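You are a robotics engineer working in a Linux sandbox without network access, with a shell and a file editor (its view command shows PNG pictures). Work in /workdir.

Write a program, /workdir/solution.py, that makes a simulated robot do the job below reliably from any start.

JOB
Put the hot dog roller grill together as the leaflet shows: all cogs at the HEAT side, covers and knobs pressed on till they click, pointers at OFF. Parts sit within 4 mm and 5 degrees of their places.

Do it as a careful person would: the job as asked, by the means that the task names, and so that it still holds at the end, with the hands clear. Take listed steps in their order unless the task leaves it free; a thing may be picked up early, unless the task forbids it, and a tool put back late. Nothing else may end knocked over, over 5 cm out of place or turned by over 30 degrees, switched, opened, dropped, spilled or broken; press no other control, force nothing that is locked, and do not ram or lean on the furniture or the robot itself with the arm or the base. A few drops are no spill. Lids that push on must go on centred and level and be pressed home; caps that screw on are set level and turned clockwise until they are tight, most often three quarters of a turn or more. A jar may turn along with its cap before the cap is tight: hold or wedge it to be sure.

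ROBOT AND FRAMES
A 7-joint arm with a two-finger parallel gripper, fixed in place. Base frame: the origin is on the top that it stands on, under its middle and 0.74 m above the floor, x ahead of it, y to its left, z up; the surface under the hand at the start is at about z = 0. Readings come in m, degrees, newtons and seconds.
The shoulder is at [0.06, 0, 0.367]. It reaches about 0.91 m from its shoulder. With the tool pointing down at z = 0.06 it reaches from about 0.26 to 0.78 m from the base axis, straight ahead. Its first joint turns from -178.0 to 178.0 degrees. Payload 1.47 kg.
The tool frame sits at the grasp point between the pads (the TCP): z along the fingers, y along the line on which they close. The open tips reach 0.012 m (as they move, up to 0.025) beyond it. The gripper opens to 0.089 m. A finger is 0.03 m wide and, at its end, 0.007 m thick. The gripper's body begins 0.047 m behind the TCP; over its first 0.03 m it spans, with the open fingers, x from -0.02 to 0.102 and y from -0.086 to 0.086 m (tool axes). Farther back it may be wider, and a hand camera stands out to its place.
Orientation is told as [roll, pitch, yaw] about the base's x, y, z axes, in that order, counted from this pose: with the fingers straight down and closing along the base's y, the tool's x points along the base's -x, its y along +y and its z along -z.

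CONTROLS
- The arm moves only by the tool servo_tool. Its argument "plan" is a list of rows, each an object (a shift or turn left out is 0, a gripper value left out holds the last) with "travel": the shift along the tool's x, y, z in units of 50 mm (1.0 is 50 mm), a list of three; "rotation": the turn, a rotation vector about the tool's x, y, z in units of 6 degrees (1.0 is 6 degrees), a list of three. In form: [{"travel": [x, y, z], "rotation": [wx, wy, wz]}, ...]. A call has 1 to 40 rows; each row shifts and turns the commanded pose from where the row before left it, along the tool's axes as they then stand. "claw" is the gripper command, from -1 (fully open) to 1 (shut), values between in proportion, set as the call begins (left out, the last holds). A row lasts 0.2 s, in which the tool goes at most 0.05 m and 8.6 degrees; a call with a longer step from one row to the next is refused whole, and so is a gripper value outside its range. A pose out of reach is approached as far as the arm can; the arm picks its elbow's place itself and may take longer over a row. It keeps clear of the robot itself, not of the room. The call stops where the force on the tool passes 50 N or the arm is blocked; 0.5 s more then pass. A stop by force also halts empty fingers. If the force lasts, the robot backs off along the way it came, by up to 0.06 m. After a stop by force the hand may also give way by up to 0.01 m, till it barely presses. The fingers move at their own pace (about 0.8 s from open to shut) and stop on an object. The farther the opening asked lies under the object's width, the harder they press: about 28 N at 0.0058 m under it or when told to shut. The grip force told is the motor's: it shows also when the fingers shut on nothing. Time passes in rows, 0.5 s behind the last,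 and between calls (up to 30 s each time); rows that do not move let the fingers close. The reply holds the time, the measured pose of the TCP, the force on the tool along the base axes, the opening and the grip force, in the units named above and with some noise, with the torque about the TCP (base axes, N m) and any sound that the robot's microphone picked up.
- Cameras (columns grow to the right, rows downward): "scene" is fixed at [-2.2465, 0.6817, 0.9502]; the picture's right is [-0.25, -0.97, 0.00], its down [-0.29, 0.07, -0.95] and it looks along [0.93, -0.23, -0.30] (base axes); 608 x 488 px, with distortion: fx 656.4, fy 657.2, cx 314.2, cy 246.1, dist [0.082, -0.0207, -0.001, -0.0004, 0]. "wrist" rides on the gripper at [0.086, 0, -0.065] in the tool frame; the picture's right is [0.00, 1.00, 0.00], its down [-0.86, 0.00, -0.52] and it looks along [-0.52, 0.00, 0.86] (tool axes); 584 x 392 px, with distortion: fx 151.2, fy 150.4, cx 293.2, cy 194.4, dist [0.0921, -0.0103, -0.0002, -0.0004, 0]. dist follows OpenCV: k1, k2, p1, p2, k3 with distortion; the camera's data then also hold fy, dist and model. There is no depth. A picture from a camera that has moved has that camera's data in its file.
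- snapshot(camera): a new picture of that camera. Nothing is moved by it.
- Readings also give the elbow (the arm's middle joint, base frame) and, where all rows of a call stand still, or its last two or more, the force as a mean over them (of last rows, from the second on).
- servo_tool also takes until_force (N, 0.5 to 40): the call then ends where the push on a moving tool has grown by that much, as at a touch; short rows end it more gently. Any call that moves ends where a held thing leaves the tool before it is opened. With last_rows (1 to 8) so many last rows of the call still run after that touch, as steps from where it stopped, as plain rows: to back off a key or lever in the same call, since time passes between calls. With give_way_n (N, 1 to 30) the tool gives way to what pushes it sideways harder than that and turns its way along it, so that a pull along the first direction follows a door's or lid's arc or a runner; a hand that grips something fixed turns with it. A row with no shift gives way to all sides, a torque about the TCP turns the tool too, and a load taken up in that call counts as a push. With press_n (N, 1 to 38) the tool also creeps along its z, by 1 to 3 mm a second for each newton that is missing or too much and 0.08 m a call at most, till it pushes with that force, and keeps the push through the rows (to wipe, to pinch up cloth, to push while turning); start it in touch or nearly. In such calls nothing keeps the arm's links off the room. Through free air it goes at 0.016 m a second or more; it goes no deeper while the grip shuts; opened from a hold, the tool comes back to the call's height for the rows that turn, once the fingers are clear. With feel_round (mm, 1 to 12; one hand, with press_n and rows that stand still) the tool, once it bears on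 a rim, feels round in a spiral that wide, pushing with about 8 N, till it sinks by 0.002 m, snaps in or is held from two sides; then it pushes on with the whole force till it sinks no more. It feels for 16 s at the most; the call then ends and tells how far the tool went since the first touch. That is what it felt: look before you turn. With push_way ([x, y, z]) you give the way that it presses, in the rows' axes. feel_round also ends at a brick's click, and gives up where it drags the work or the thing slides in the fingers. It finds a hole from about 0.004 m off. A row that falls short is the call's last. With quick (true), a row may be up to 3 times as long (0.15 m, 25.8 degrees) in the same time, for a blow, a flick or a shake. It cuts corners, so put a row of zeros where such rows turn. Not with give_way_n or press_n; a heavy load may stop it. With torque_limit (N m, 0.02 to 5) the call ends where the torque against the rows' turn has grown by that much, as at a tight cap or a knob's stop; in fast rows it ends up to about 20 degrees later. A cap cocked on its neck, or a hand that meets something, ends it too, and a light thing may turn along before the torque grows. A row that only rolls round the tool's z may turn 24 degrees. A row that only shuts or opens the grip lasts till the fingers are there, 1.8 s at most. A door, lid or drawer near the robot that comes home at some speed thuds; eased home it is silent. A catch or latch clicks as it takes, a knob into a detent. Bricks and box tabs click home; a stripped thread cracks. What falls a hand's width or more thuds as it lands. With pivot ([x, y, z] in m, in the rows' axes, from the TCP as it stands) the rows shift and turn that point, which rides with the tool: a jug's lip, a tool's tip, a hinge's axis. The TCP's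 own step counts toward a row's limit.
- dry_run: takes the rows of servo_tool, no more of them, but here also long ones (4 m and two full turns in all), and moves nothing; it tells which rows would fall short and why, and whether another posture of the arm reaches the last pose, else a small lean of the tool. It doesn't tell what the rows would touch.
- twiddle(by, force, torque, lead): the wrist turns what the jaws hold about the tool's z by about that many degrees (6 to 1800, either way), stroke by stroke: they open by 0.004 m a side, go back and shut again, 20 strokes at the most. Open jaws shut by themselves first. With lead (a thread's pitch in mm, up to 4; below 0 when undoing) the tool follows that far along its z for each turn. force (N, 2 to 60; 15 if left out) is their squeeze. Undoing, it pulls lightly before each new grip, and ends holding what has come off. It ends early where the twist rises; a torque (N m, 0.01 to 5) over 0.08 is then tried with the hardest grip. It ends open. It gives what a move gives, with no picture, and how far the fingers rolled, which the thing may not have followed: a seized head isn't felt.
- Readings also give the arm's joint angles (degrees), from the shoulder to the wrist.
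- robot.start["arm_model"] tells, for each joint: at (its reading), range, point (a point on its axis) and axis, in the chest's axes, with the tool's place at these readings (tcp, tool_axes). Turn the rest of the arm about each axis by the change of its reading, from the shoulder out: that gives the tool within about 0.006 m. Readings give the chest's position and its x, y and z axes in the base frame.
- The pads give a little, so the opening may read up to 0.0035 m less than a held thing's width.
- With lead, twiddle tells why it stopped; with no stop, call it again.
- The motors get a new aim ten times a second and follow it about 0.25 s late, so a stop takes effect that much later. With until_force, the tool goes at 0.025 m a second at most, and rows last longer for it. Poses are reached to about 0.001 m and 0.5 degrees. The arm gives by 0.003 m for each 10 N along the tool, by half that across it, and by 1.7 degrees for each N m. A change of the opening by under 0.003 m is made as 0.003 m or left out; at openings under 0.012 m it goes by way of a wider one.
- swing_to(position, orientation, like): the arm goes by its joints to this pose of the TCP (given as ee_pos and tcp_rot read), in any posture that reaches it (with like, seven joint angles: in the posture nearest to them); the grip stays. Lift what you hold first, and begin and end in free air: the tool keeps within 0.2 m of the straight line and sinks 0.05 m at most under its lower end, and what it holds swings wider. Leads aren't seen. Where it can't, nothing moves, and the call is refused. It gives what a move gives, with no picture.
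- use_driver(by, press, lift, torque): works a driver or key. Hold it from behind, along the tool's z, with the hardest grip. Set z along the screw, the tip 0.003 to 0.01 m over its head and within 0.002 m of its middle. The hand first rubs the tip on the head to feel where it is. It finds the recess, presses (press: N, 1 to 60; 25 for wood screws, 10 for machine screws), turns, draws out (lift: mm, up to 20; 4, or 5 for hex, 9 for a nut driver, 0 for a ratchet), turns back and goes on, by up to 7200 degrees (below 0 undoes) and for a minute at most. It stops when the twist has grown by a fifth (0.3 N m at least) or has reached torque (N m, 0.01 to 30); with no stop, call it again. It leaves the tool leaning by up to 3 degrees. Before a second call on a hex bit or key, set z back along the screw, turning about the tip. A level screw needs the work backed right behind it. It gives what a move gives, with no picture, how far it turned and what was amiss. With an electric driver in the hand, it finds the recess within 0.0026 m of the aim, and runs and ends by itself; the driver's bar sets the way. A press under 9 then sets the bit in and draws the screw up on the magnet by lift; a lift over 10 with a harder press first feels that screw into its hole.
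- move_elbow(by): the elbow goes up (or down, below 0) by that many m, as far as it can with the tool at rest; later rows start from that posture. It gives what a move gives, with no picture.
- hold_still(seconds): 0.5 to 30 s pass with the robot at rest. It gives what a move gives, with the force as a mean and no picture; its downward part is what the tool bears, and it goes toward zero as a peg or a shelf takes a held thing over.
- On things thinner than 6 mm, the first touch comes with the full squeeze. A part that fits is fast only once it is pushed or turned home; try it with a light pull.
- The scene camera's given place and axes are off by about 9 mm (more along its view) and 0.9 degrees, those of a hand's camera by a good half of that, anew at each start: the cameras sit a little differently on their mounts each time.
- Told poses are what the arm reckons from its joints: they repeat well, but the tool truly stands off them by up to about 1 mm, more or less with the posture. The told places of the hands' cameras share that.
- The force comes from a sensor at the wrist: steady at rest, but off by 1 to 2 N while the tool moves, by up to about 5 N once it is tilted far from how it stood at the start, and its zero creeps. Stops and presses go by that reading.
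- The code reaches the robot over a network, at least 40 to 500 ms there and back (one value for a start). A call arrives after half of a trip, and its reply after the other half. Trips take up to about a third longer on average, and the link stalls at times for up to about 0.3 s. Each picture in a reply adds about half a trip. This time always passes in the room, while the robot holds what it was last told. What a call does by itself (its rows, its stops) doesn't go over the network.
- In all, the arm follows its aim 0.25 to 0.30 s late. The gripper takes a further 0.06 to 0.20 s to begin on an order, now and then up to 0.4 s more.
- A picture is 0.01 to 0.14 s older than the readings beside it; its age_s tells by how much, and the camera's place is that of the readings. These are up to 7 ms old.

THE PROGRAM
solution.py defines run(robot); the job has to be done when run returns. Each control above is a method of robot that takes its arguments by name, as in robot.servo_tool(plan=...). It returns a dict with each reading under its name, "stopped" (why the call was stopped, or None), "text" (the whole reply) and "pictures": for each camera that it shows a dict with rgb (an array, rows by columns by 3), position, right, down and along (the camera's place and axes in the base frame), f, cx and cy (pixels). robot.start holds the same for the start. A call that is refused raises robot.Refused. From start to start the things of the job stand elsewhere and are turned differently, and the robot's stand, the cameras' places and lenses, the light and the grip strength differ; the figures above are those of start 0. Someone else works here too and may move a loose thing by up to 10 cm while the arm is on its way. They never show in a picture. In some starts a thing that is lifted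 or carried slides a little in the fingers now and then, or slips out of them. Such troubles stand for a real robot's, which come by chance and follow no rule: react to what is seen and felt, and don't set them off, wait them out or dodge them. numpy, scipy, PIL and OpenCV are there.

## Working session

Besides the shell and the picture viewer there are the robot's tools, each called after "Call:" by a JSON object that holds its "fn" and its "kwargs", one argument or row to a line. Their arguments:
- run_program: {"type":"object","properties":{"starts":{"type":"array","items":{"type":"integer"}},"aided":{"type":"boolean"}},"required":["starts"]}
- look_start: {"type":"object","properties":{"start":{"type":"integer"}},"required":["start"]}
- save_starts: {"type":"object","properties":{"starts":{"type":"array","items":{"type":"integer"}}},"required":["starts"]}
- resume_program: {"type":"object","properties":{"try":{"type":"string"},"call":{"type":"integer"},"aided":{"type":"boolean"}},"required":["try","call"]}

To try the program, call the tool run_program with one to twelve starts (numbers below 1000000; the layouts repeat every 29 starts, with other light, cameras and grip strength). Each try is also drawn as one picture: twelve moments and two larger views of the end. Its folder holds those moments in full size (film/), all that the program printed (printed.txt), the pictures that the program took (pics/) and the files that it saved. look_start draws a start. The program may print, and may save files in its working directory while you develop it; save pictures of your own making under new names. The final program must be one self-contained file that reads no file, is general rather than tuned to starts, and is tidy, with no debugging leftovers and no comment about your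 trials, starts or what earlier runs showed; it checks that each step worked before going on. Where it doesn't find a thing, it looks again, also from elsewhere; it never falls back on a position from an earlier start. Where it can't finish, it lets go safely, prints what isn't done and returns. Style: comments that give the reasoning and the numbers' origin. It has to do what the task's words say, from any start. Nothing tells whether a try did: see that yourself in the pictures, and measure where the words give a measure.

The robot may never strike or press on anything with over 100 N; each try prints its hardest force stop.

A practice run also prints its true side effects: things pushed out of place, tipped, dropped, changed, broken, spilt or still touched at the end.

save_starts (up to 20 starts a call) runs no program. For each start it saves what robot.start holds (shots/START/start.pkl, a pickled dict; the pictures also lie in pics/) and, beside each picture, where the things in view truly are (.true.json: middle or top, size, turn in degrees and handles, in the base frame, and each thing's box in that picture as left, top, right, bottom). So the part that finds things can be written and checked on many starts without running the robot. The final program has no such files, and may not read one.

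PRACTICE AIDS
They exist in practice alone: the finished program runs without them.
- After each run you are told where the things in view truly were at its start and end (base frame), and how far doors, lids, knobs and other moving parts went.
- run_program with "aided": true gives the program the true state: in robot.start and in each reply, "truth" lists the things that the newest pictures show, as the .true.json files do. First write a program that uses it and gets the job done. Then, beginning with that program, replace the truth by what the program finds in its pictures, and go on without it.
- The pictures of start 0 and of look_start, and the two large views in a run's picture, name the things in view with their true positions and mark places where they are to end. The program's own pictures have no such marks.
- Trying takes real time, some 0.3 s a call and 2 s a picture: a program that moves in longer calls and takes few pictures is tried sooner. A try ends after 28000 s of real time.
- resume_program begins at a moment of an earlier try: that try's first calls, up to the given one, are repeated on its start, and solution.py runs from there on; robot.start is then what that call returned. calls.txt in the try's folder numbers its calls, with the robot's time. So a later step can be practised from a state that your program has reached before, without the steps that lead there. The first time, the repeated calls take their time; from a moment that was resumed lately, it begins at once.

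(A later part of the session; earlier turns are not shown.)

```bash
cd /workdir && sed -n 970,1385p solution.py
```

```text
# ---------------------------------------------------------------- the arm

SHOULDER = np.array([0.06, 0.0, 0.367])
# From the arm's model: shoulder to elbow, elbow to joint 6, joint 6 to the tool's
# axis, and from there to the TCP.
UPPER_ARM, FOREARM, CRANK, HAND = 0.2977, 0.3512, 0.076, 0.247
OPEN = 0.0888       # the fingers' gap at claw -1
STILL = {'travel': [0, 0, 0]}


def polar(T):
    """Distance (m) and bearing (degrees) of a pose from the shoulder's upright."""
    v = T[:2, 3] - SHOULDER[:2]
    return np.hypot(*v), heading(v)


def hand_pose(r, bearing, z, roll=0.0, lean=0.0, side=0.0):
    """Fingers down, leaning outward and to the left (degrees). At roll 0 the camera
    is on the outer side."""
    return (frame(*SHOULDER[:2], z, bearing) @ frame(r) @ tilt(side, -lean)
            @ frame(yaw=180 - roll) @ DOWN)


def stance(T):
    """The arguments of hand_pose for a pose."""
    r, bearing = polar(T)
    R = frame(yaw=-bearing) @ T
    x, y, z = R[:3, 2]
    slant = np.degrees(np.arccos(np.clip(-z, -1, 1)))
    lean, side = np.array([x, y]) * slant / max(np.hypot(x, y), 1e-9)
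    roll = -heading((tilt(-side, lean) @ R)[:, 0])
    return np.array([r, bearing, T[2, 3], roll, lean, side])


def moved(T, r, bearing, roll):
    """A pose brought to another place round the shoulder, with the tool's tilt as it is,
    so that a held part stays level."""
    return hand_pose(r, bearing, T[2, 3], roll) @ inv(hand_pose(*stance(T)[:4])) @ T


def sweep(A, B, steps=(0.02, 3, 0.02, 10, 10)):
    """Poses from A to B round the shoulder, at most so far apart in distance, bearing,
    height, roll and tilt. The roll never passes the wrist's stop at 180 degrees."""
    def coordinates(T):
        place = stance(T)[:4]
        slant = Rotation.from_matrix((inv(hand_pose(*place)) @ T)[:3, :3])
        return np.r_[place, slant.as_rotvec(degrees=True)]

    a, b = coordinates(A), coordinates(B)
    between = np.linspace(a, b, int(max(abs(b - a) / np.r_[steps, steps[4], steps[4]])) + 2)
    r, bearing, z, roll = between[:, :4].T
    yaw, slant = (Rotation.from_rotvec(turn, degrees=True).as_matrix()
                  for turn in (np.outer(bearing + 180 - roll, [0, 0, 1]), between[:, 4:]))
    poses = np.tile(np.eye(4), (len(between), 1, 1))
    poses[:, :3, :3] = yaw @ DOWN[:3, :3] @ slant
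    poses[:, :3, 3] = np.c_[SHOULDER[0] + r * np.cos(np.radians(bearing)),
                            SHOULDER[1] + r * np.sin(np.radians(bearing)), z]
    return poses


def wrist(T):
    """Distance from the shoulder's upright and height over the shoulder of joint 6."""
    x, y, z = T[:3, 3] - HAND * T[:3, 2] - SHOULDER
    lean = np.radians(stance(T)[4])
    return np.hypot(x, y) - CRANK * np.cos(lean), z - CRANK * np.sin(lean)


def posture(T):
    """Rough joint angles for a pose in the arm's usual posture, with the elbow up.
    The constants are the angles between the links and the joints' zeros."""
    out, up = wrist(T)
    d = np.clip(np.hypot(out, up), 0.06, UPPER_ARM + FOREARM - 1e-6)
    upper = heading([up, out]) - np.degrees(np.arccos(
        (UPPER_ARM ** 2 + d ** 2 - FOREARM ** 2) / (2 * UPPER_ARM * d)))
    bend = np.degrees(np.arccos(
        (d ** 2 - UPPER_ARM ** 2 - FOREARM ** 2) / (2 * UPPER_ARM * FOREARM)))
    _, bearing, _, roll, lean, _ = stance(T)
    return np.array([bearing, upper - 10.2, 0, bend + 22.9, 0, 167.2 - lean - upper - bend, roll])


def gate(bearing, roll):
    """Where the wrist is flipped, so that joint 6 lies outward of the tool's axis and the hand
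    can come 7 cm closer to the robot. Gives (pose, joint angles) at each quarter of the way,
    since swings with a part in the hand have to be short. The poses are those of the arm's model,
    at the place where they differ least."""
    stages = [(0.34, 0, 0.21, 0, 20, 0), (0.384, 3, 0.194, 7, 25, 1), (0.398, 5, 0.169, 10, 27, 2),
              (0.38, 4, 0.165, 6, 25, 3), (0.34, 0, 0.21, 0, 20, 0)]
    poses = [hand_pose(*stage) for stage in np.add(stages, [0, bearing, 0, roll, 0, 0])]
    flipped = [bearing + 89, 28, -109, 148, -118, -38, roll + 113]
    return list(zip(poses, np.linspace(posture(poses[0]), flipped, len(poses))))


def forearm(T):
    """Points along the middle of the links from the elbow to the hand."""
    bearing, upper = np.radians(posture(T)[:2] + [0, 10.2])
    elbow = SHOULDER + UPPER_ARM * np.array(
        [np.sin(upper) * np.cos(bearing), np.sin(upper) * np.sin(bearing), np.cos(upper)])
    return np.linspace(elbow, T[:3, 3] - HAND * T[:3, 2], 12)


class Arm:
    """The robot's controls in terms of 4 x 4 poses."""

    def __init__(self, robot):
        self.robot, self.state = robot, robot.start
        self.aim = self.tool        # the commanded pose, from which servo rows count
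        self.mount = np.eye(4)      # the error of the wrist camera's mount
        self.width = None           # of what the fingers hold
        self.clicked = False        # whether a snap was heard, and no pop since

    @property
    def tool(self):
        T = np.eye(4)
        T[:3, :3] = Rotation.from_euler('xyz', self.state['tcp_rot'], degrees=True).as_matrix()
        T[:3, 3] = self.state['ee_pos']
        return T @ DOWN

    @property
    def gap(self):
        return self.state['finger_gap']

    @property
    def flipped(self):
        """Whether the wrist is in the posture beyond a gate."""
        return bool(abs(self.state['joint angles'][4]) > 90)

    @property
    def down(self):
        """Straight down in the tool's axes."""
        return (-self.aim[2, :3]).tolist()

    def note(self, reply, aim):
        """Take in a reply: the readings, what was heard, and whether the part is still held."""
        self.state, self.aim = reply, aim
        heard = reply.get('heard') or ''
        if 'snap' in heard or 'pop' in heard:
            self.clicked = heard.rfind('snap') > heard.rfind('pop')
        # Shut fingers that have lost their thing go on to an opening of 0.
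        if self.width and self.gap < self.width / 2:
            self.width, self.aim = None, self.tool
            raise Trouble('it slipped out of the fingers')

    def look(self):
        picture = self.robot.snapshot(camera='wrist')['pictures']['wrist']
        return View(picture, self.tool, self.gap, self.mount)

    def fingers(self, gap):
        self.width = None
        self.note(self.robot.servo_tool(plan=[STILL], claw=1 - 2 * gap / OPEN), self.aim)

    def servo(self, target, step=0.03, **options):
        """Go straight at about step m a row, and come to rest. A row may turn 8.6 degrees, a call
        have 40 rows, and the arm follows 1.5 rows late."""
        start, move = self.aim, inv(self.aim) @ target
        length, angle = apart(start, target)
        n = int(np.clip(np.ceil(max(length / step, angle / 7)), 1, 38))
        shift, turn = move[:3, 3], Rotation.from_matrix(move[:3, :3]).as_rotvec()
        rows = [{'travel': (Rotation.from_rotvec(-k / n * turn).apply(shift) / n / 0.05).tolist(),
                 'rotation': (np.degrees(turn) / n / 6).tolist()} for k in range(n)]
        self.note(self.robot.servo_tool(plan=rows + [STILL] * 2, **options), target)
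        if any(key.startswith('out of reach') for key in self.state):
            self.aim = self.tool
            raise Trouble('the arm fell short')
        stopped = self.state['stopped']
        # Giving way moves the commanded pose, and in free air the tool is where that is.
        astray = length < 0.001 if stopped else apart(self.tool, target)[0] > 0.0015
        if 'give_way_n' in options or astray:
            self.aim = self.tool
        elif stopped:
            # The commanded pose stays on the line, as far along as the tool got.
            part = apply(inv(start), self.tool[:3, 3]) @ shift / length ** 2
            self.aim = start @ nudge(part * np.r_[shift, turn])
        if stopped and not options:
            raise Trouble('the arm met something')

    def press(self, force):
        """Bear down for 2 s. The arm bends sideways as it pushes, so it gives way to the sides.
        With the wrist flipped or nearly straight it is too stiff to hold a force without
        overshooting, so it creeps up to it."""
        if self.flipped or abs(self.state['joint angles'][5]) < 13:
            return self.servo(raised(self.aim, -0.012), 0.0005, until_force=force)
        self.note(self.robot.servo_tool(plan=[STILL] * 10, press_n=force, push_way=self.down,
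                                        give_way_n=3), self.aim)
        self.aim = self.tool

    def swing(self, target, like):
        """Go by the joints, to the posture that is nearest to some angles."""
        angles = Rotation.from_matrix((target @ DOWN)[:3, :3]).as_euler('xyz', degrees=True)
        self.note(self.robot.swing_to(position=target[:3, 3].tolist(), like=like.tolist(),
                                      orientation=angles.tolist()), target)
        if self.state['stopped']:
            self.aim = self.tool
            raise Trouble('the arm met something on its way')

    def flip_wrist(self):
        """At a gate, change to the other posture."""
        stages = gate(*stance(self.aim)[[1, 3]])
        for stage in stages[-2::-1] if self.flipped else stages[1:]:
            self.swing(*stage)

    def glide(self, target):
        """Go round the shoulder through free air. Servo moves let the elbow drift, so it goes by
        swings, in steps so short that they sag by under 1 cm, or half of that with a part.
        Swings keep 5 degrees off the elbow's stop at 181, which servo moves don't."""
        careful = self.width or self.flipped
        steps = (0.08, 30, 0.13, 45, 15) if careful else (0.13, 50, 0.13, 110, 25)
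        for pose in sweep(self.aim, target, steps)[1:]:
            like = posture(pose)
            if like[3] < 176 and not self.flipped:
                if abs(self.state['joint angles'][2]) > 60:     # the elbow hangs far to one side
                    self.note(self.robot.move_elbow(by=0.3), self.aim)
                if min(pose[2, 3], self.aim[2, 3]) < 0.28:
                    # Low over the work the elbow comes back by only 15 degrees a time.
                    drift = self.state['joint angles'] - posture(self.aim)
                    like += drift * (1 - 15 / max(abs(drift[2]), 15))
                with contextlib.suppress(self.robot.Refused):
                    self.swing(pose, like)
                    continue
            self.servo(pose)


# ---------------------------------------------------------------- the room

BASE = np.eye(4)
# The robot's stand has a plate under which parts can lie, here with the 4 mm by which the
# arm's own guard keeps the hand off it, a foot, and the arm's column.
STAND = [box((-139, 137), (-137, 217), (68, 102)), box((-90, 90), (-90, 90), (0, 70)),
         box((2, 118), (-58, 58), (100, 440))]
# The leaflet covers 420 x 193 mm of the table; its face is 303 mm long and leans back 30 degrees.
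LEAFLET_FOOT = (0.42, 0.193)
LEAFLET_FACE = frame(y=-0.0965, z=0.004) @ tilt(about_x=-30)
LEAFLET_BOX = box((-210, 210), (0, 150), (0, 303))
MAP = (0.25, 0), 0.9        # the middle and half the side of a map of all that the arm can reach


def leaflet_edges(to_camera):
    face = np.array([(-210, 0, 0), (210, 0, 0), (210, 0, 303), (-210, 0, 303)]) * MM
    return [('any', loop(apply(LEAFLET_FACE, face)), 8 * MM, [])]


def find_table(ground):
    """The table as (pose, box): the rectangle round the large plain patches. Small ones may
    be things of its colour elsewhere in the room."""
    plain = cv2.morphologyEx(ground.plain.astype(np.uint8), cv2.MORPH_OPEN, np.ones((7, 7)))
    patches = [p for p in cv2.findContours(plain, cv2.RETR_EXTERNAL, cv2.CHAIN_APPROX_NONE)[0]
               if cv2.contourArea(p) * ground.cell ** 2 > 0.03]
    if not patches:
        raise Trouble('the table is not to be seen')
    middle, size, yaw = cv2.minAreaRect(np.vstack(patches)[..., ::-1].copy())
    return (frame(*ground.origin + np.multiply(middle, ground.cell), 0, yaw),
            np.outer([-0.5, 0.5], [*np.multiply(size, ground.cell), 2]))


def find_leaflet(views, ground, grill):
    """The pose of the leaflet's face, which looks toward the grill. It stands in one of the
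    large gaps in the bare table, besides those of the grill and the robot's stand."""
    known = clearance(ground.points, [(grill, GRILL_BODY), (frame(z=-0.07), STAND[0])]) < 0.01
    screens, tries = [(grill, b) for b in GRILL_SOLIDS[:3]], []
    ranges = {0: (24, 4), 1: (16, 4), 5: (4, 1)}
    for x, y, yaw in ground.match(~ground.bare & ~known, *LEAFLET_FOOT, np.arange(0, 180, 3), 8):
        foot = min((frame(x, y, 0, yaw + a) for a in (0, 180)),
                   key=lambda T: apply(inv(T), grill[:3, 3])[1])
        tries.append(search(views, leaflet_edges, foot, ranges, screens))
    foot, _ = max(tries, key=second, default=(grill, 0))
    foot, share = fit(views, leaflet_edges, foot, (5, 5, 2, 0, 0, 2), WIDE, screens)
    if share < 0.45:
        raise Trouble('the leaflet is not to be seen')
    return foot @ LEAFLET_FACE


def spot_grill(views):
    """The middle of the reddest 20 cm square in easy reach, at the grill's mean height."""
    ground = Ground(views, table_hue(views), SHOULDER, 0.64, z=0.06, cell=0.008)
    red = cv2.blur(ground.red, (25, 25))
    return frame(*ground.points[np.unravel_index(red.argmax(), red.shape)][:2])


def settle_grill(view, pose):
    """The grill as one view shows it, and the fit's share. The two edges of a 30 mm wide wall
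    can be taken for each other, and an uncalibrated camera is up to 15 mm off in height."""
    ranges = {0: (15, 3), 1: (30, 3), 2: (15, 5), 5: (2, 2)}
    poses = [search([view], grill_edges, pose @ frame(x), ranges)[0] for x in (-0.03, 0, 0.03)]
    fits = [fit([view], grill_edges, T, (10, 10, 10, 0, 0, 3), WIDE) for T in poses]
    return max(fits, key=second)


def find_grill(view, seed, reach, yaws):
    """The same, within so many mm of a seed and 15 degrees of some turns of it."""
    ranges = {0: (reach, 5), 1: (reach, 5), 5: (15, 3)}
    tries = [search([view], grill_edges, seed @ frame(yaw=yaw), ranges) for yaw in yaws]
    return max((settle_grill(view, pose) for pose, _ in sorted(tries, key=second)[-4:]), key=second)


def calibrate(close, others, grill):
    """Find the camera's mount and the grill's pose from views with the wrist at several rolls."""
    seen = [settle_grill(view, at_height(grill, 0))[0] for view in close]
    # A shift of the camera moves the grill's image by as much, in the camera's axes.
    A = np.vstack([np.c_[np.eye(3)[:, :2], -view.eye[:3, :3]] for view in close])
    x = np.linalg.lstsq(A, np.concatenate([T[:3, 3] for T in seen]), rcond=None)[0]
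    close[0].mount[:] = close[0].mount @ frame(*x[2:])
    grill = frame(*x[:2], 0, heading(sum(T[:, 0] for T in seen)))
    return fit(close + others, grill_edges, grill, (5, 5, 0, 0, 0, 2), WIDE, calibrate=True)


class Room:
    """What is known of the table and the things on it."""

    def __init__(self, views, grill):
        self.hue = table_hue(views)
        self.grill = grill
        self.loose = []         # (kind, pose) of the parts on the table
        self.placed = []        # (kind, pose on the grill) of the parts that are in
        self.failures = []      # tool poses that did not work
        self.mirages = []       # poses at which a close look or the fingers found no part
        self.ground = Ground(views, self.hue, *MAP)
        self.ground.seen[:] = True      # what wasn't seen is not bare
        self.uneven = np.zeros_like(self.ground.bare)       # where the cradle is
        self.table = find_table(self.ground)
        self.ground.bare &= distance(self.ground.points, *self.table) < 0
        self.leaflet = find_leaflet(views, self.ground, grill)

    def screens(self):
        """What can hide a loose part."""
        return ([(self.grill, b) for b in GRILL_SOLIDS[:3]] + [(BASE, b) for b in STAND]
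                + [(self.leaflet, LEAFLET_BOX)])

    def fitted(self):
        """The parts that are in, as (pose, box)."""
        return [(self.grill @ pose, kind.bulk) for kind, pose in self.placed]

    def lying(self, kind):
        """The poses of the loose parts of a kind."""
        return [pose for other, pose in self.loose if other is kind]

    def forget(self, pose):
        self.loose = [item for item in self.loose if item[1] is not pose]

    def note_support(self, kind, pose):
        """What a part lay on stays there; the empty cradle is wooden and passes for table.
        It reaches 3 cm beyond its rollers' axes."""
        if kind.foot(pose)[2] > 0.005:
            self.uneven |= distance(self.ground.points, at_height(pose, 0.014), kind.bulk) < 0.025
            self.ground.bare &= ~self.uneven

    def obstacles(self, but=None):
        """All known things as (pose, box), but for the loose part at a pose."""
        return (self.screens() + [(self.grill, b) for b in GRILL_SOLIDS[3:]] + self.fitted()
                + [(pose, kind.bulk) for kind, pose in self.loose if pose is not but])

    def heights(self):
        """A map of how high things may be, with 16 mm to spare round them. Anywhere a small
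        part may have been put, and what isn't bare may be a roller's cog in the cradle.
        The leaflet and the arm's column are too high to pass over."""
        ground = self.ground
        heights = np.where(cv2.blur(1.0 * ground.bare, (3, 3)) > 0.5, 0.022, 0.04)
        for T, b in [(self.grill, b) for b in GRILL_SOLIDS] + self.fitted() + [(BASE, STAND[0])]:
            points = apply(T, corners(b))
            cells = ((points[:, :2] - ground.origin) / ground.cell).round().astype(np.int32)
            hull = cv2.convexHull(cells[:, ::-1].copy())
            heights = np.maximum(heights, cv2.fillConvexPoly(0 * heights, hull, points[:, 2].max()))
        return cv2.dilate(heights, cv2.getStructuringElement(cv2.MORPH_ELLIPSE, (9, 9)))

    def is_taken(self, kind, pose):
        """Whether a part there would lie in something that is known already."""
        marks, margin = apply(pose, filled(kind.bulk, 0.01)), 0.004
        if not on_table(kind, pose):
            # It rests on something, so only its core has to be clear.
            marks, margin = (marks + kind.middle(pose)) / 2, 0
        return np.mean(clearance(marks, self.obstacles()) < margin) > 0.15

    def doubt(self, pose):
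        """What to take off a find's share for each time that no part was there after all."""
        return sum(0.3 for T in self.mirages if np.linalg.norm((T - pose)[:3, 3]) < 0.012)

    def stray(self, views, kind, goal, around):
        """The likeliest pose, with its share, of a part that was lost near a point and may
        lie on other things, or have fallen into its place."""
        screens = self.screens()
        if kind is PAN:
            spots = [(*around[:2], z) for z in (0.025, 0.05, 0.075)]
        else:
            backdrops = [(BASE, b) for b in STAND]
            spots = black_spots(views, self.hue, around, screens, self.obstacles(), backdrops)
            spots = [spot for spot in spots if distance(spot, *self.table) < -0.01]
            spots.append(apply(self.grill @ goal, kind.anchor))
        found = detect_tilted(kind, views, spots, screens + self.fitted())
        least = max(kind.likely, 0.55)
        return [(pose, share) for pose, share in found
                if share - self.doubt(pose) / 3 > least and not self.is_taken(kind, pose)][:1]

    def take_stock(self, views, wanted, middle=SHOULDER, reach=1.0, strays=()):
        """Bring the map up to date, and the loose parts within some reach of a point. wanted
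        lists the kind of each part that isn't in yet; strays are of the first of these kinds."""
        screens = self.screens()
        # The higher map is for rollers in the cradle.
        low, high = (Ground(views, self.hue, *MAP, z, screens=screens) for z in (0.014, 0.022))
        self.ground.bare = np.where(low.seen, low.bare, self.ground.bare) & ~self.uneven
        known, self.loose = self.loose, []
        # Rollers come early: side by side they look like the pan, and their cogs like knobs.
        for kind in (COVER, ROLLER, PAN, KNOB):
            ground = high if kind.rest else low
            inside = distance(ground.points, *self.table) < -0.015
            ground.solid *= inside
            ground.dark *= inside
            found = detect(kind, views, ground, screens) if kind in wanted else []
            found = [(T, share) for T, share in found if np.hypot(*(T[:3, 3] - middle)[:2]) < reach]
            # A freer fit flatters a stray. What these views missed stays on the list, behind all
            # good finds, unless bare table shows in its place.
            found += [(T, share - 0.1) for T, share in strays if kind is wanted[0]]
            found += [(T, 0.48) for other, T in known
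                      if other is kind and solidity(kind, T, ground) > 0.3]
            for pose, _ in sorted(found, key=lambda f: self.doubt(f[0]) - f[1]):
                if len(self.lying(kind)) < wanted.count(kind) and not self.is_taken(kind, pose):
                    self.loose.append((kind, pose))
```

```bash
cd /workdir && sed -n 1385,1775p solution.py
```

```text
                    self.loose.append((kind, pose))


# ---------------------------------------------------------------- planning

CARRY = 0.175       # at this height of the TCP a held part clears the grill by 2 cm


def aloft(T):
    """A pose at carrying height or above."""
    return raised(T, max(CARRY - T[2, 3], 0))


@functools.cache
def hand_points(gap):
    """Points (tool frame) through the hand, with 2 mm to spare. The fingers' last 8 mm
    are left out, which come close to what a part lies on by design."""
    half = gap / 2 / MM
    camera = apply(frame(0.086, 0, -0.065) @ tilt(about_y=-31),
                   filled(box((-19, 19), (-19, 19), (-25, 2)), 0.02))
    knuckle = 55 + 0.76 * half
    boxes = [box((-22, 22), (-56, 56), (-77, -45)), box((-38, 38), (-56, 56), (-200, -75)),  # body
             box((-60, 85), (-20, 20), (-124, -82)),        # the camera's bracket
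             box((-14, 14), (-knuckle, knuckle), (-75, -33))]
    for s in (-1, 1):       # the fingers
        boxes += [box((-15, 15), (s * half, s * (half + 8)), (-5, 17)),
                  box((-16, 16), (s * half, s * (half + 16)), (-35, -5))]
    return np.vstack([camera] + [filled(b, 0.02) for b in boxes])


def strains(T):
    """Costs for how near a pose is to the arm's limits, in its usual posture and with the
    wrist flipped; infinite beyond them. The limits follow from the joints' ranges."""
    r, bearing, z, roll, lean, side = stance(T)
    out, up = wrist(T)
    cost = 2 * (roll / 160) ** 4 + np.hypot(lean, 1.5 * side) / 10
    usual = flipped = np.inf
    # Joint 6 gets from 0.134 to 0.649 m from the shoulder, past which it rises from a low pose.
    far, near = np.hypot(out, up), np.hypot(out, max(up, 0))
    if abs(roll) < 160 and near > 0.136 and far < 0.643:
        usual = cost + 3 * ramp(far, 0.618, 0.643) ** 2 + 9 * ramp(near, 0.156, 0.136) ** 2
    # Flipping uses up most of the range of joints 1 and 7 to one side. The forearm meets the
    # column if the tool's axis passes it at under 0.135 m.
    if (-150 < roll < 40 and bearing < 50 and r < 0.5 and z < 0.22 and np.hypot(lean, side) < 21
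            and out > 0.06):
        flipped = cost + 4 + 5 * ramp(out, 0.085, 0.06) ** 2 + 3 * ramp(roll, 20, 40)
    return usual, flipped


def strain(T):
    """The same for the usual posture alone."""
    return strains(T)[0]


def crowding(room, poses, points, margin, but=None):
    """A cost for how far within a margin the points that ride with the tool, and the
    forearm, come to things in any of some poses; infinite if they touch."""
    points = apply(np.asarray(poses), points)
    gaps = [distance(points, T, b).min() for T, b in room.obstacles(but)]
    # Only the leaflet is high enough for the forearm, which is up to 55 mm in radius.
    links = np.vstack([forearm(T) for T in poses])
    gaps.append(distance(links, room.leaflet, LEAFLET_BOX).min() - 0.055)
    if min(gaps) < 0:
        return np.inf
    # Walls stand right behind some of the table's edges, so it goes beyond them only if it must.
    overhang = max(1 + distance(points, *room.table).max() / 0.015, 0)
    closeness = np.maximum(1 - np.array(gaps) / margin, 0)
    return 4 * np.sum(closeness ** 2) + min(4 * overhang ** 2, 25 + overhang)


def stand(room, T, gap, but=None):
    """The cost of going down to a tool pose and working there."""
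    cost, hand = min(strains(T)), apply(T, hand_points(gap))
    outer = gap / 2 / MM + 7
    tips = apply(T, corners(box((-15, 15), (-outer, outer), (25, 25))))
    lowest = min(tips[:, 2].min(), hand[:, 2].min() - 0.002)
    # The arm's own guard keeps the hand 70 mm from the shoulder's upright.
    inmost = np.linalg.norm(hand[:, :2] - SHOULDER[:2], axis=1).min()
    if cost == np.inf or inmost < 0.07 or lowest < 0.0015:
        return np.inf
    cost += 9 * ramp(inmost, 0.08, 0.07) ** 2
    cost += sum(6 for failure in room.failures if within(failure, T, 0.015, 8))
    return cost + crowding(room, [raised(T, dz) for dz in (0, 0.04, 0.08, 0.12)],
                           hand_points(gap), 0.015, but)


def easiest(room, kind, pose, grasp, gap, but=None):
    """The cost of a grasp on a part at a pose, and the likeness of the part that suits it best."""
    return min(((stand(room, pose @ like @ grasp, gap, but), like) for like in kind.likenesses),
               key=first)


def ways_in(room, kind, goal):
    """For each grasp that can put a part at its goal: (cost, grasp, its pose on the grill).
    The highest loose one is no obstacle: it may lie on that very place, and will go first."""
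    ways, stray = [], max(room.lying(kind), key=lambda T: T[2, 3], default=None)
    for grasp, cost in kind.grasps():
        more, like = easiest(room, kind, room.grill @ goal, grasp, kind.release, stray)
        if more < np.inf:
            ways.append((cost + more, grasp, goal @ like))
    return sorted(ways, key=first)


def best_way(room, kind, pose, ways):
    """The cheapest of some ways for a part that lies at a pose, with the pick's cost added."""
    best = (np.inf, None, None)
    for cost, grasp, end in ways:
        if cost < best[0]:
            more, like = easiest(room, kind, pose, grasp, kind.opening, pose)
            best = min(best, (cost + more, like @ grasp, end @ inv(like)), key=first)
    return best


def is_free(room, kind, spot, but):
    """Whether a spot has bare table and room for the fingers, but for the part itself."""
    patch = apply(spot, filled(kind.bulk + np.outer([-1, 1], [0.025, 0.025, 0]), 0.01))
    bare = room.ground.is_bare(patch) | (distance(patch, but, kind.bulk) < 0.015)
    above = patch + [0, 0, 0.075]       # at the height of the stand's plate
    return bare.all() and clearance(np.vstack([patch, above]), room.obstacles(but)).min() > 0


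def free_spots(room, kind, pose):
    """Poses on bare table in easy reach for a part that is at a pose, the nearest first.
    They keep a roller's half length from the table's edge."""
    spots = [frame(*hand_pose(r, bearing, 0)[:2, 3], kind.heights[0], yaw)
             for r in np.arange(0.3, 0.66, 0.05) for bearing in range(-110, 111, 5)
             for yaw in range(0, 360, 30)]
    spots.sort(key=lambda T: np.linalg.norm(T[:2, 3] - pose[:2, 3]))
    return (spot for spot in spots
            if distance(spot[:3, 3], *room.table) < -0.12 and is_free(room, kind, spot, pose))


def picks(room, kind, pose, limit=np.inf):
    """The best of the grasps that can take a part at a pose for less than some cost."""
    grasps = [(cost + stand(room, pose @ like @ grasp, kind.opening, pose), like @ grasp)
              for grasp, cost in kind.grasps() for like in kind.likenesses]
    grasps.sort(key=first)
    return [grasp for cost, grasp in grasps if cost < min(grasps[0][0] + 2, limit)]


def fingertip(T, point):
    """The tool as it is turned in T, with the lowest edge of its shut fingers at a point."""
    edge = [-0.015, -0.007] * np.clip(T[2, :2] / 0.1, -1, 1)        # their ends are 30 x 14 mm
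    return shifted(T, point - apply(T, [*edge, TIP]))


# What to do with a part: 'fit' it, 'park' it on the table, 'drag' it there, or 'flip' it.
Move = collections.namedtuple('Move', 'how grasp end')


def way_round(room, kind, pose, ways, cost):
    """For a part that goes in only at some cost as it lies: a spot from which it goes in better.
    The detour itself counts 6."""
    gain = cost - ways[0][0] - 6
    grasps = picks(room, kind, pose, gain) if gain > 0 else []
    if not grasps:
        return None
    for bound in (6, gain) if gain > 6 else (6,):
        for spot in free_spots(room, kind, pose):
            fitting = (g for g in grasps if stand(room, spot @ g, kind.opening, pose) < bound)
            grasp = next(fitting, None)
            if grasp is not None and best_way(room, kind, spot, ways)[0] < ways[0][0] + bound:
                return Move('park', grasp, spot)
    return None


def way_up(room, pose):
    """For a knob that has fallen over: take it with the hand pitched one way and set it down
    pitched the other. It drops upright from 45 degrees; from its head that takes two goes."""
    middle, fallen = KNOB.middle(pose), np.degrees(np.arccos(max(pose[2, 2], -1)))
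    sides = range(0, 360, 15) if fallen > 150 else [heading(pose[:, 2])]
    options = []
    # The camera limits the pitch to -30 degrees, the wrist to 55.
    for side, sign, pitch in itertools.product(sides, (1, -1), (-30, -15, 0, 15, 35, 55)):
        # The tips reach 8 mm past its middle, and stay over what it lies on.
        tool = frame(*middle, side + 90 + 90 * sign) @ pinch(0, 0, 0, pitch) @ frame(z=0.008)
        lowest = middle[2] - 0.008 * np.cos(np.radians(pitch)) - corner_drop(pitch) * MM
        tool = raised(tool, max(apply(pose, KNOB.body)[:, 2].min() + 0.0025 - lowest, 0))
        last = np.clip(pitch + sign * fallen, -30, 55)
        left = fallen - abs(last - pitch)
        cost = stand(room, tool, KNOB.opening, pose) + left / 10 + 10 * (left > 42)
        options.append((cost, inv(pose) @ tool, last))
    cost, grasp, last = min(options, key=first)
    if cost == np.inf:
        return None
    for spot in free_spots(room, KNOB, pose):
        r, bearing = polar(spot)
        end = hand_pose(r, bearing, 0, 0, last) @ inv(grasp)
        end = shifted(end, spot[:3, 3] - KNOB.middle(end))
        tips = apply(end @ grasp, [[-0.015, 0, TIP], [0.015, 0, TIP]])
        end = raised(end, -min(apply(end, KNOB.body)[:, 2].min(), tips[:, 2].min() - 0.002))
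        # A hand that leans outward needs room behind it.
        if (last < 0 or r > 0.48) and stand(room, end @ grasp, KNOB.opening, pose) < 9:
            return Move('park', grasp, end)
    return None


def way_flat(room, pose):
    """For a cover on its edge: set it down leaning 36 degrees; from 28 on it tips over."""
    upper = frame(z=0.008) @ tilt(about_x=-90 * np.sign(pose[2, 1]))
    grasps = [upper @ like @ pinch(-14, 0, 3, pitch)
              for like in COVER.likenesses for pitch in (0, 15)]
    cost, grasp = min(((stand(room, pose @ g, COVER.opening, pose), g) for g in grasps), key=first)
    if cost == np.inf:
        return None
    leaning = tilt(about_x=36) @ inv(upper) @ frame(z=0.008)
    for spot in free_spots(room, COVER, pose):
        end = COVER.lie(*spot[:3, 3], frame(yaw=heading(spot[:, 0])) @ leaning)
        if stand(room, raised(end, 0.01) @ grasp, COVER.span(grasp), pose) < 15:
            return Move('park', grasp, end)
    return None


# A cover is turned over end for end. It is taken by its end with the camera as low as it can be.
END_GRASP = pinch(-82, 0, 2.5 + corner_drop(-30), -30)


def somersault(pose):
    """Tool poses that turn over a cover held by END_GRASP, in the place where it lies. The hand
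    pitches until the cover leans 12 degrees past upright, with its free end on the table. Then it
    goes down in an arc round that end, and the cover swivels between the pads."""
    hinge = pose @ frame(-0.104)

    def tool(slope, pitch):
        # The middle of the patch that the pads touch, on the cover and on the fingers.
        held = apply(hinge @ tilt(about_y=-slope), [0.194, 0, 0.005])
        T = pose @ pinch(0, 0, 0, pitch)
        return shifted(T, held - apply(T, [0.006, 0, TIP - 0.005]))

    down = [tool(*step) for step in ((78, 72), (67, 72), (56, 65), (43, 50), (25, 25), (4, 0))]
    return [raised(pose @ END_GRASP, 0.21), raised(down[0], 0.025)], down


def way_over(room, pose):
    """For a cover on its back: turn it over, or first move it to where that can be done."""
    def cost(spot):
        up, down = somersault(spot)
        # The wrist has the most room when the cover points at the robot.
        roll = stance(spot @ END_GRASP)[3]
        return (stand(room, spot @ END_GRASP, COVER.opening, pose) + abs(roll) / 3
                + max(map(strain, up + down))
                + crowding(room, up + down, hand_points(COVER.width), 0.03, pose))

    spot = min((pose @ like for like in COVER.likenesses), key=cost)
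    if on_table(COVER, pose) and cost(spot) < 35:
        return Move('flip', inv(pose) @ spot @ END_GRASP, spot)
    grasps = picks(room, COVER, pose)
    for bound in (17, 30):      # a roomy spot if there is one
        for spot in free_spots(room, COVER, pose):
            if min(cost(spot @ like) for like in COVER.likenesses) < bound:
                for grasp in grasps:
                    if stand(room, spot @ grasp, COVER.opening, pose) < bound:
                        return Move('park', grasp, spot)
    raise Trouble('there is no room to turn it over')


def drag_tools(room, kind, pose):
    """The best few (cost, tool pose) for pressing on a part's top. A lean lengthens the reach,
    and beside the grill the hand has to be square with it."""
    rise = kind.top - kind.bulk.mean(0)[2] if upright(pose) else kind.width / 2
    tools = []
    for along in (0, -0.07, 0.07) if kind.size[0] > 0.18 else (0,):
        top = shifted(pose, kind.middle(pose) - pose[:3, 3] + along * pose[:3, 0] + [0, 0, rise])
        r, bearing = polar(top)
        square = (bearing - heading(room.grill[:, 0])) % 90
        rolls = (0, -90, 90, *(square + np.arange(-180, 180, 90)))
        leans, sides = (0, -15, 15, -30, 25, 35, -45, 45), (0, -15, 15, -30, 30)
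        for way in itertools.product(rolls, leans, sides):
            T = fingertip(hand_pose(r, bearing, 0, *way), top[:3, 3])
            tools.append((stand(room, T, 0, pose) + 50 * abs(along), T))
    return sorted(tools, key=first)[:12]


def way_to_drag(room, kind, pose):
    """For a part that the fingers can't get round, too far out or too close to something:
    they press on its top and slide it to where they can."""
    tools, marks = drag_tools(room, kind, pose), filled(kind.bulk, 0.02)
    level = kind.lie(*kind.foot(pose), frame(yaw=heading(pose[:, 0])))
    grasps = [like @ grasp for grasp, _ in kind.grasps() for like in kind.likenesses]
    grasps, options = grasps[::1 + len(grasps) // 40], []       # 40 of them tell enough
    for length, turn in itertools.product((0.05, 0.09, 0.13, 0.17, 0.21), range(-165, 181, 15)):
        by = -length * frame(yaw=polar(pose)[1] + turn)[:3, 0]
        swept = apply(np.linspace(pose, shifted(pose, by), 8), marks)
        gaps = clearance(swept, room.obstacles(pose))
        if gaps.min() > min(gaps[0].min(), 0) - 0.002 and 0.24 < polar(shifted(pose, by))[0] < 0.7:
            # What isn't bare, and is neither known nor in its shade, may be the cradle.
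            unknown = ((gaps > 0.02) & (distance(swept, pose, kind.bulk) > 0.015)
                       & ~room.ground.is_bare(swept))
            options.append((length + abs(turn) / 5000 + 2 * unknown.mean(), by))
    for bound, (_, by) in itertools.product((12, 40), sorted(options, key=first)):
        ends = [(cost + stand(room, shifted(T, by), 0, pose), T) for cost, T in tools]
        cost, tool = min(ends, key=first)
        after = (stand(room, shifted(level, by) @ g, kind.opening, pose) for g in grasps)
        midway = (stand(room, shifted(tool, k * by), 0, pose) for k in (0.25, 0.5, 0.75))
        if cost < bound + 3 and any(pick < bound for pick in after) and max(midway) < np.inf:
            return Move('drag', inv(pose) @ tool, shifted(pose, by))
    return None


def next_move(room, kind, pose, ways):
    """What to do next with a part that lies at a pose and can go in by some ways."""
    if kind in (KNOB, COVER) and not upright(pose):
        move = (way_up if kind is KNOB else way_flat)(room, pose)
    else:
        cost, grasp, end = best_way(room, kind, pose, ways)
        if not (on_table(kind, pose) and is_level(pose)):
            cost = np.inf       # it is laid on the table first, where it can be seen exactly
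        direct = Move('fit', grasp, end) if cost < np.inf else None
        move = way_round(room, kind, pose, ways, cost) or direct
    move = move or way_to_drag(room, kind, pose)
    if not move:
        raise Trouble('the fingers cannot get at it')
    return move


def vantages(room, view, points, height, count, variant):
    """Hand poses that between them show the most of some points, from near by and more than
    once. Each variant has other poses to choose from."""
    poses = [hand_pose(r, bearing, height, roll)
             for r in np.arange(0.2, 0.61, 0.1) + 0.033 * (variant % 3)
             for bearing in np.arange(-120, 120, 12) + 5 * variant % 12
             for roll in np.array([-120, -30, 60]) + 20 * (variant % 4)]
    screens = room.screens() + room.fitted()
    merit = np.array([ramp(np.linalg.norm(points - v.eye[:3, 3], axis=1), 2.4 * height, height)
                      * v.sees(points, screens) for v in map(view.imagined, poses)])
    need, chosen = np.ones(len(points)), []
    while len(chosen) < count and merit.any():
        k = np.argmax(merit @ need)
        if strain(poses[k]) + crowding(room, [poses[k]], hand_points(OPEN), 0.03) < 3:
            chosen.append(poses[k])
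            need *= 1 - 0.9 * merit[k]
        merit[k] = 0
    return sorted(chosen, key=lambda T: polar(T)[1])


def best_gate(room, inner, points):
    """The pose of the gate with the most room near a pose that has the wrist flipped."""
    _, bearing, _, roll, _, _ = stance(inner)

    def cost(at):
        sagged = [raised(pose, -0.005) for pose, _ in gate(at, roll)]
        return abs(at - bearing) / 30 + crowding(room, sagged, points, 0.02)

    best = min(np.minimum(bearing + np.arange(-60, 61, 15), 49), key=cost)      # see strains
    if cost(best) == np.inf:
        raise Trouble('there is no room to flip the wrist')
    return gate(best, roll)[0][0]


def best_route(room, routes, points, flipped):
    """Of some (cost, waypoints), the waypoints that are cheapest with crowding added. One that
    passes the limits above is a last resort: they keep a little inside the arm's true ones."""
    best, least = None, np.inf
    for cost, way in sorted(routes, key=first):
        if cost < least:
            poses = np.vstack([sweep(*leg) for leg in itertools.pairwise(way)])
            cost += crowding(room, poses, points, 0.02)
        if cost < least:
            cost += 100 * sum(strains(T)[flipped] == np.inf for T in poses)
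        if cost < least:
            best, least = way, cost
    if not best:
        raise Trouble('the way is blocked')
    return best


def high_routes(A, B):
    """The direct way at carrying height or above, and ways by an arc nearer to the robot
    or higher up. They cost more than any low route."""
    A, B = aloft(A), aloft(B)
    yield 60, [A, B]
    for r, z in itertools.product((0.45, 0.36, 0.28), (CARRY, 0.24, 0.34)):
        arc = [hand_pose(r, s[1], z, s[3]) for s in (stance(A), stance(B))]
        yield 60.5 + 10 * (z - CARRY), [A, *arc, B]


def low_routes(room, A, B, points, load):
    """Ways for a part, whose points are the load, that keep low and over bare table for as
    long as they can, so that little harm is done if it slips."""
    heights = room.heights()
    a, b = stance(A), stance(B)
    vias = itertools.product(np.arange(0.25, 0.66, 0.1), np.linspace(a[1], b[1], 5), (a[3], b[3]))
    for path in [[A, B]] + [[A, moved(B, *via), B] for via in vias]:
        legs = [sweep(*leg) for leg in itertools.pairwise(path)]
        poses = np.vstack(legs)
        at = apply(poses, points)
        needed = poses[:, 2, 3] + (room.ground.read(heights, at) + 0.015 - at[..., 2]).max(1)
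        # It goes up only once, just before it has to.
        low, high = max(needed[0], A[2, 3]), max(needed.max(), A[2, 3], B[2, 3])
        k = np.argmax(np.append(needed[1:] > low + 0.004, True))
        ends = np.cumsum([len(leg) for leg in legs]) - 1
```

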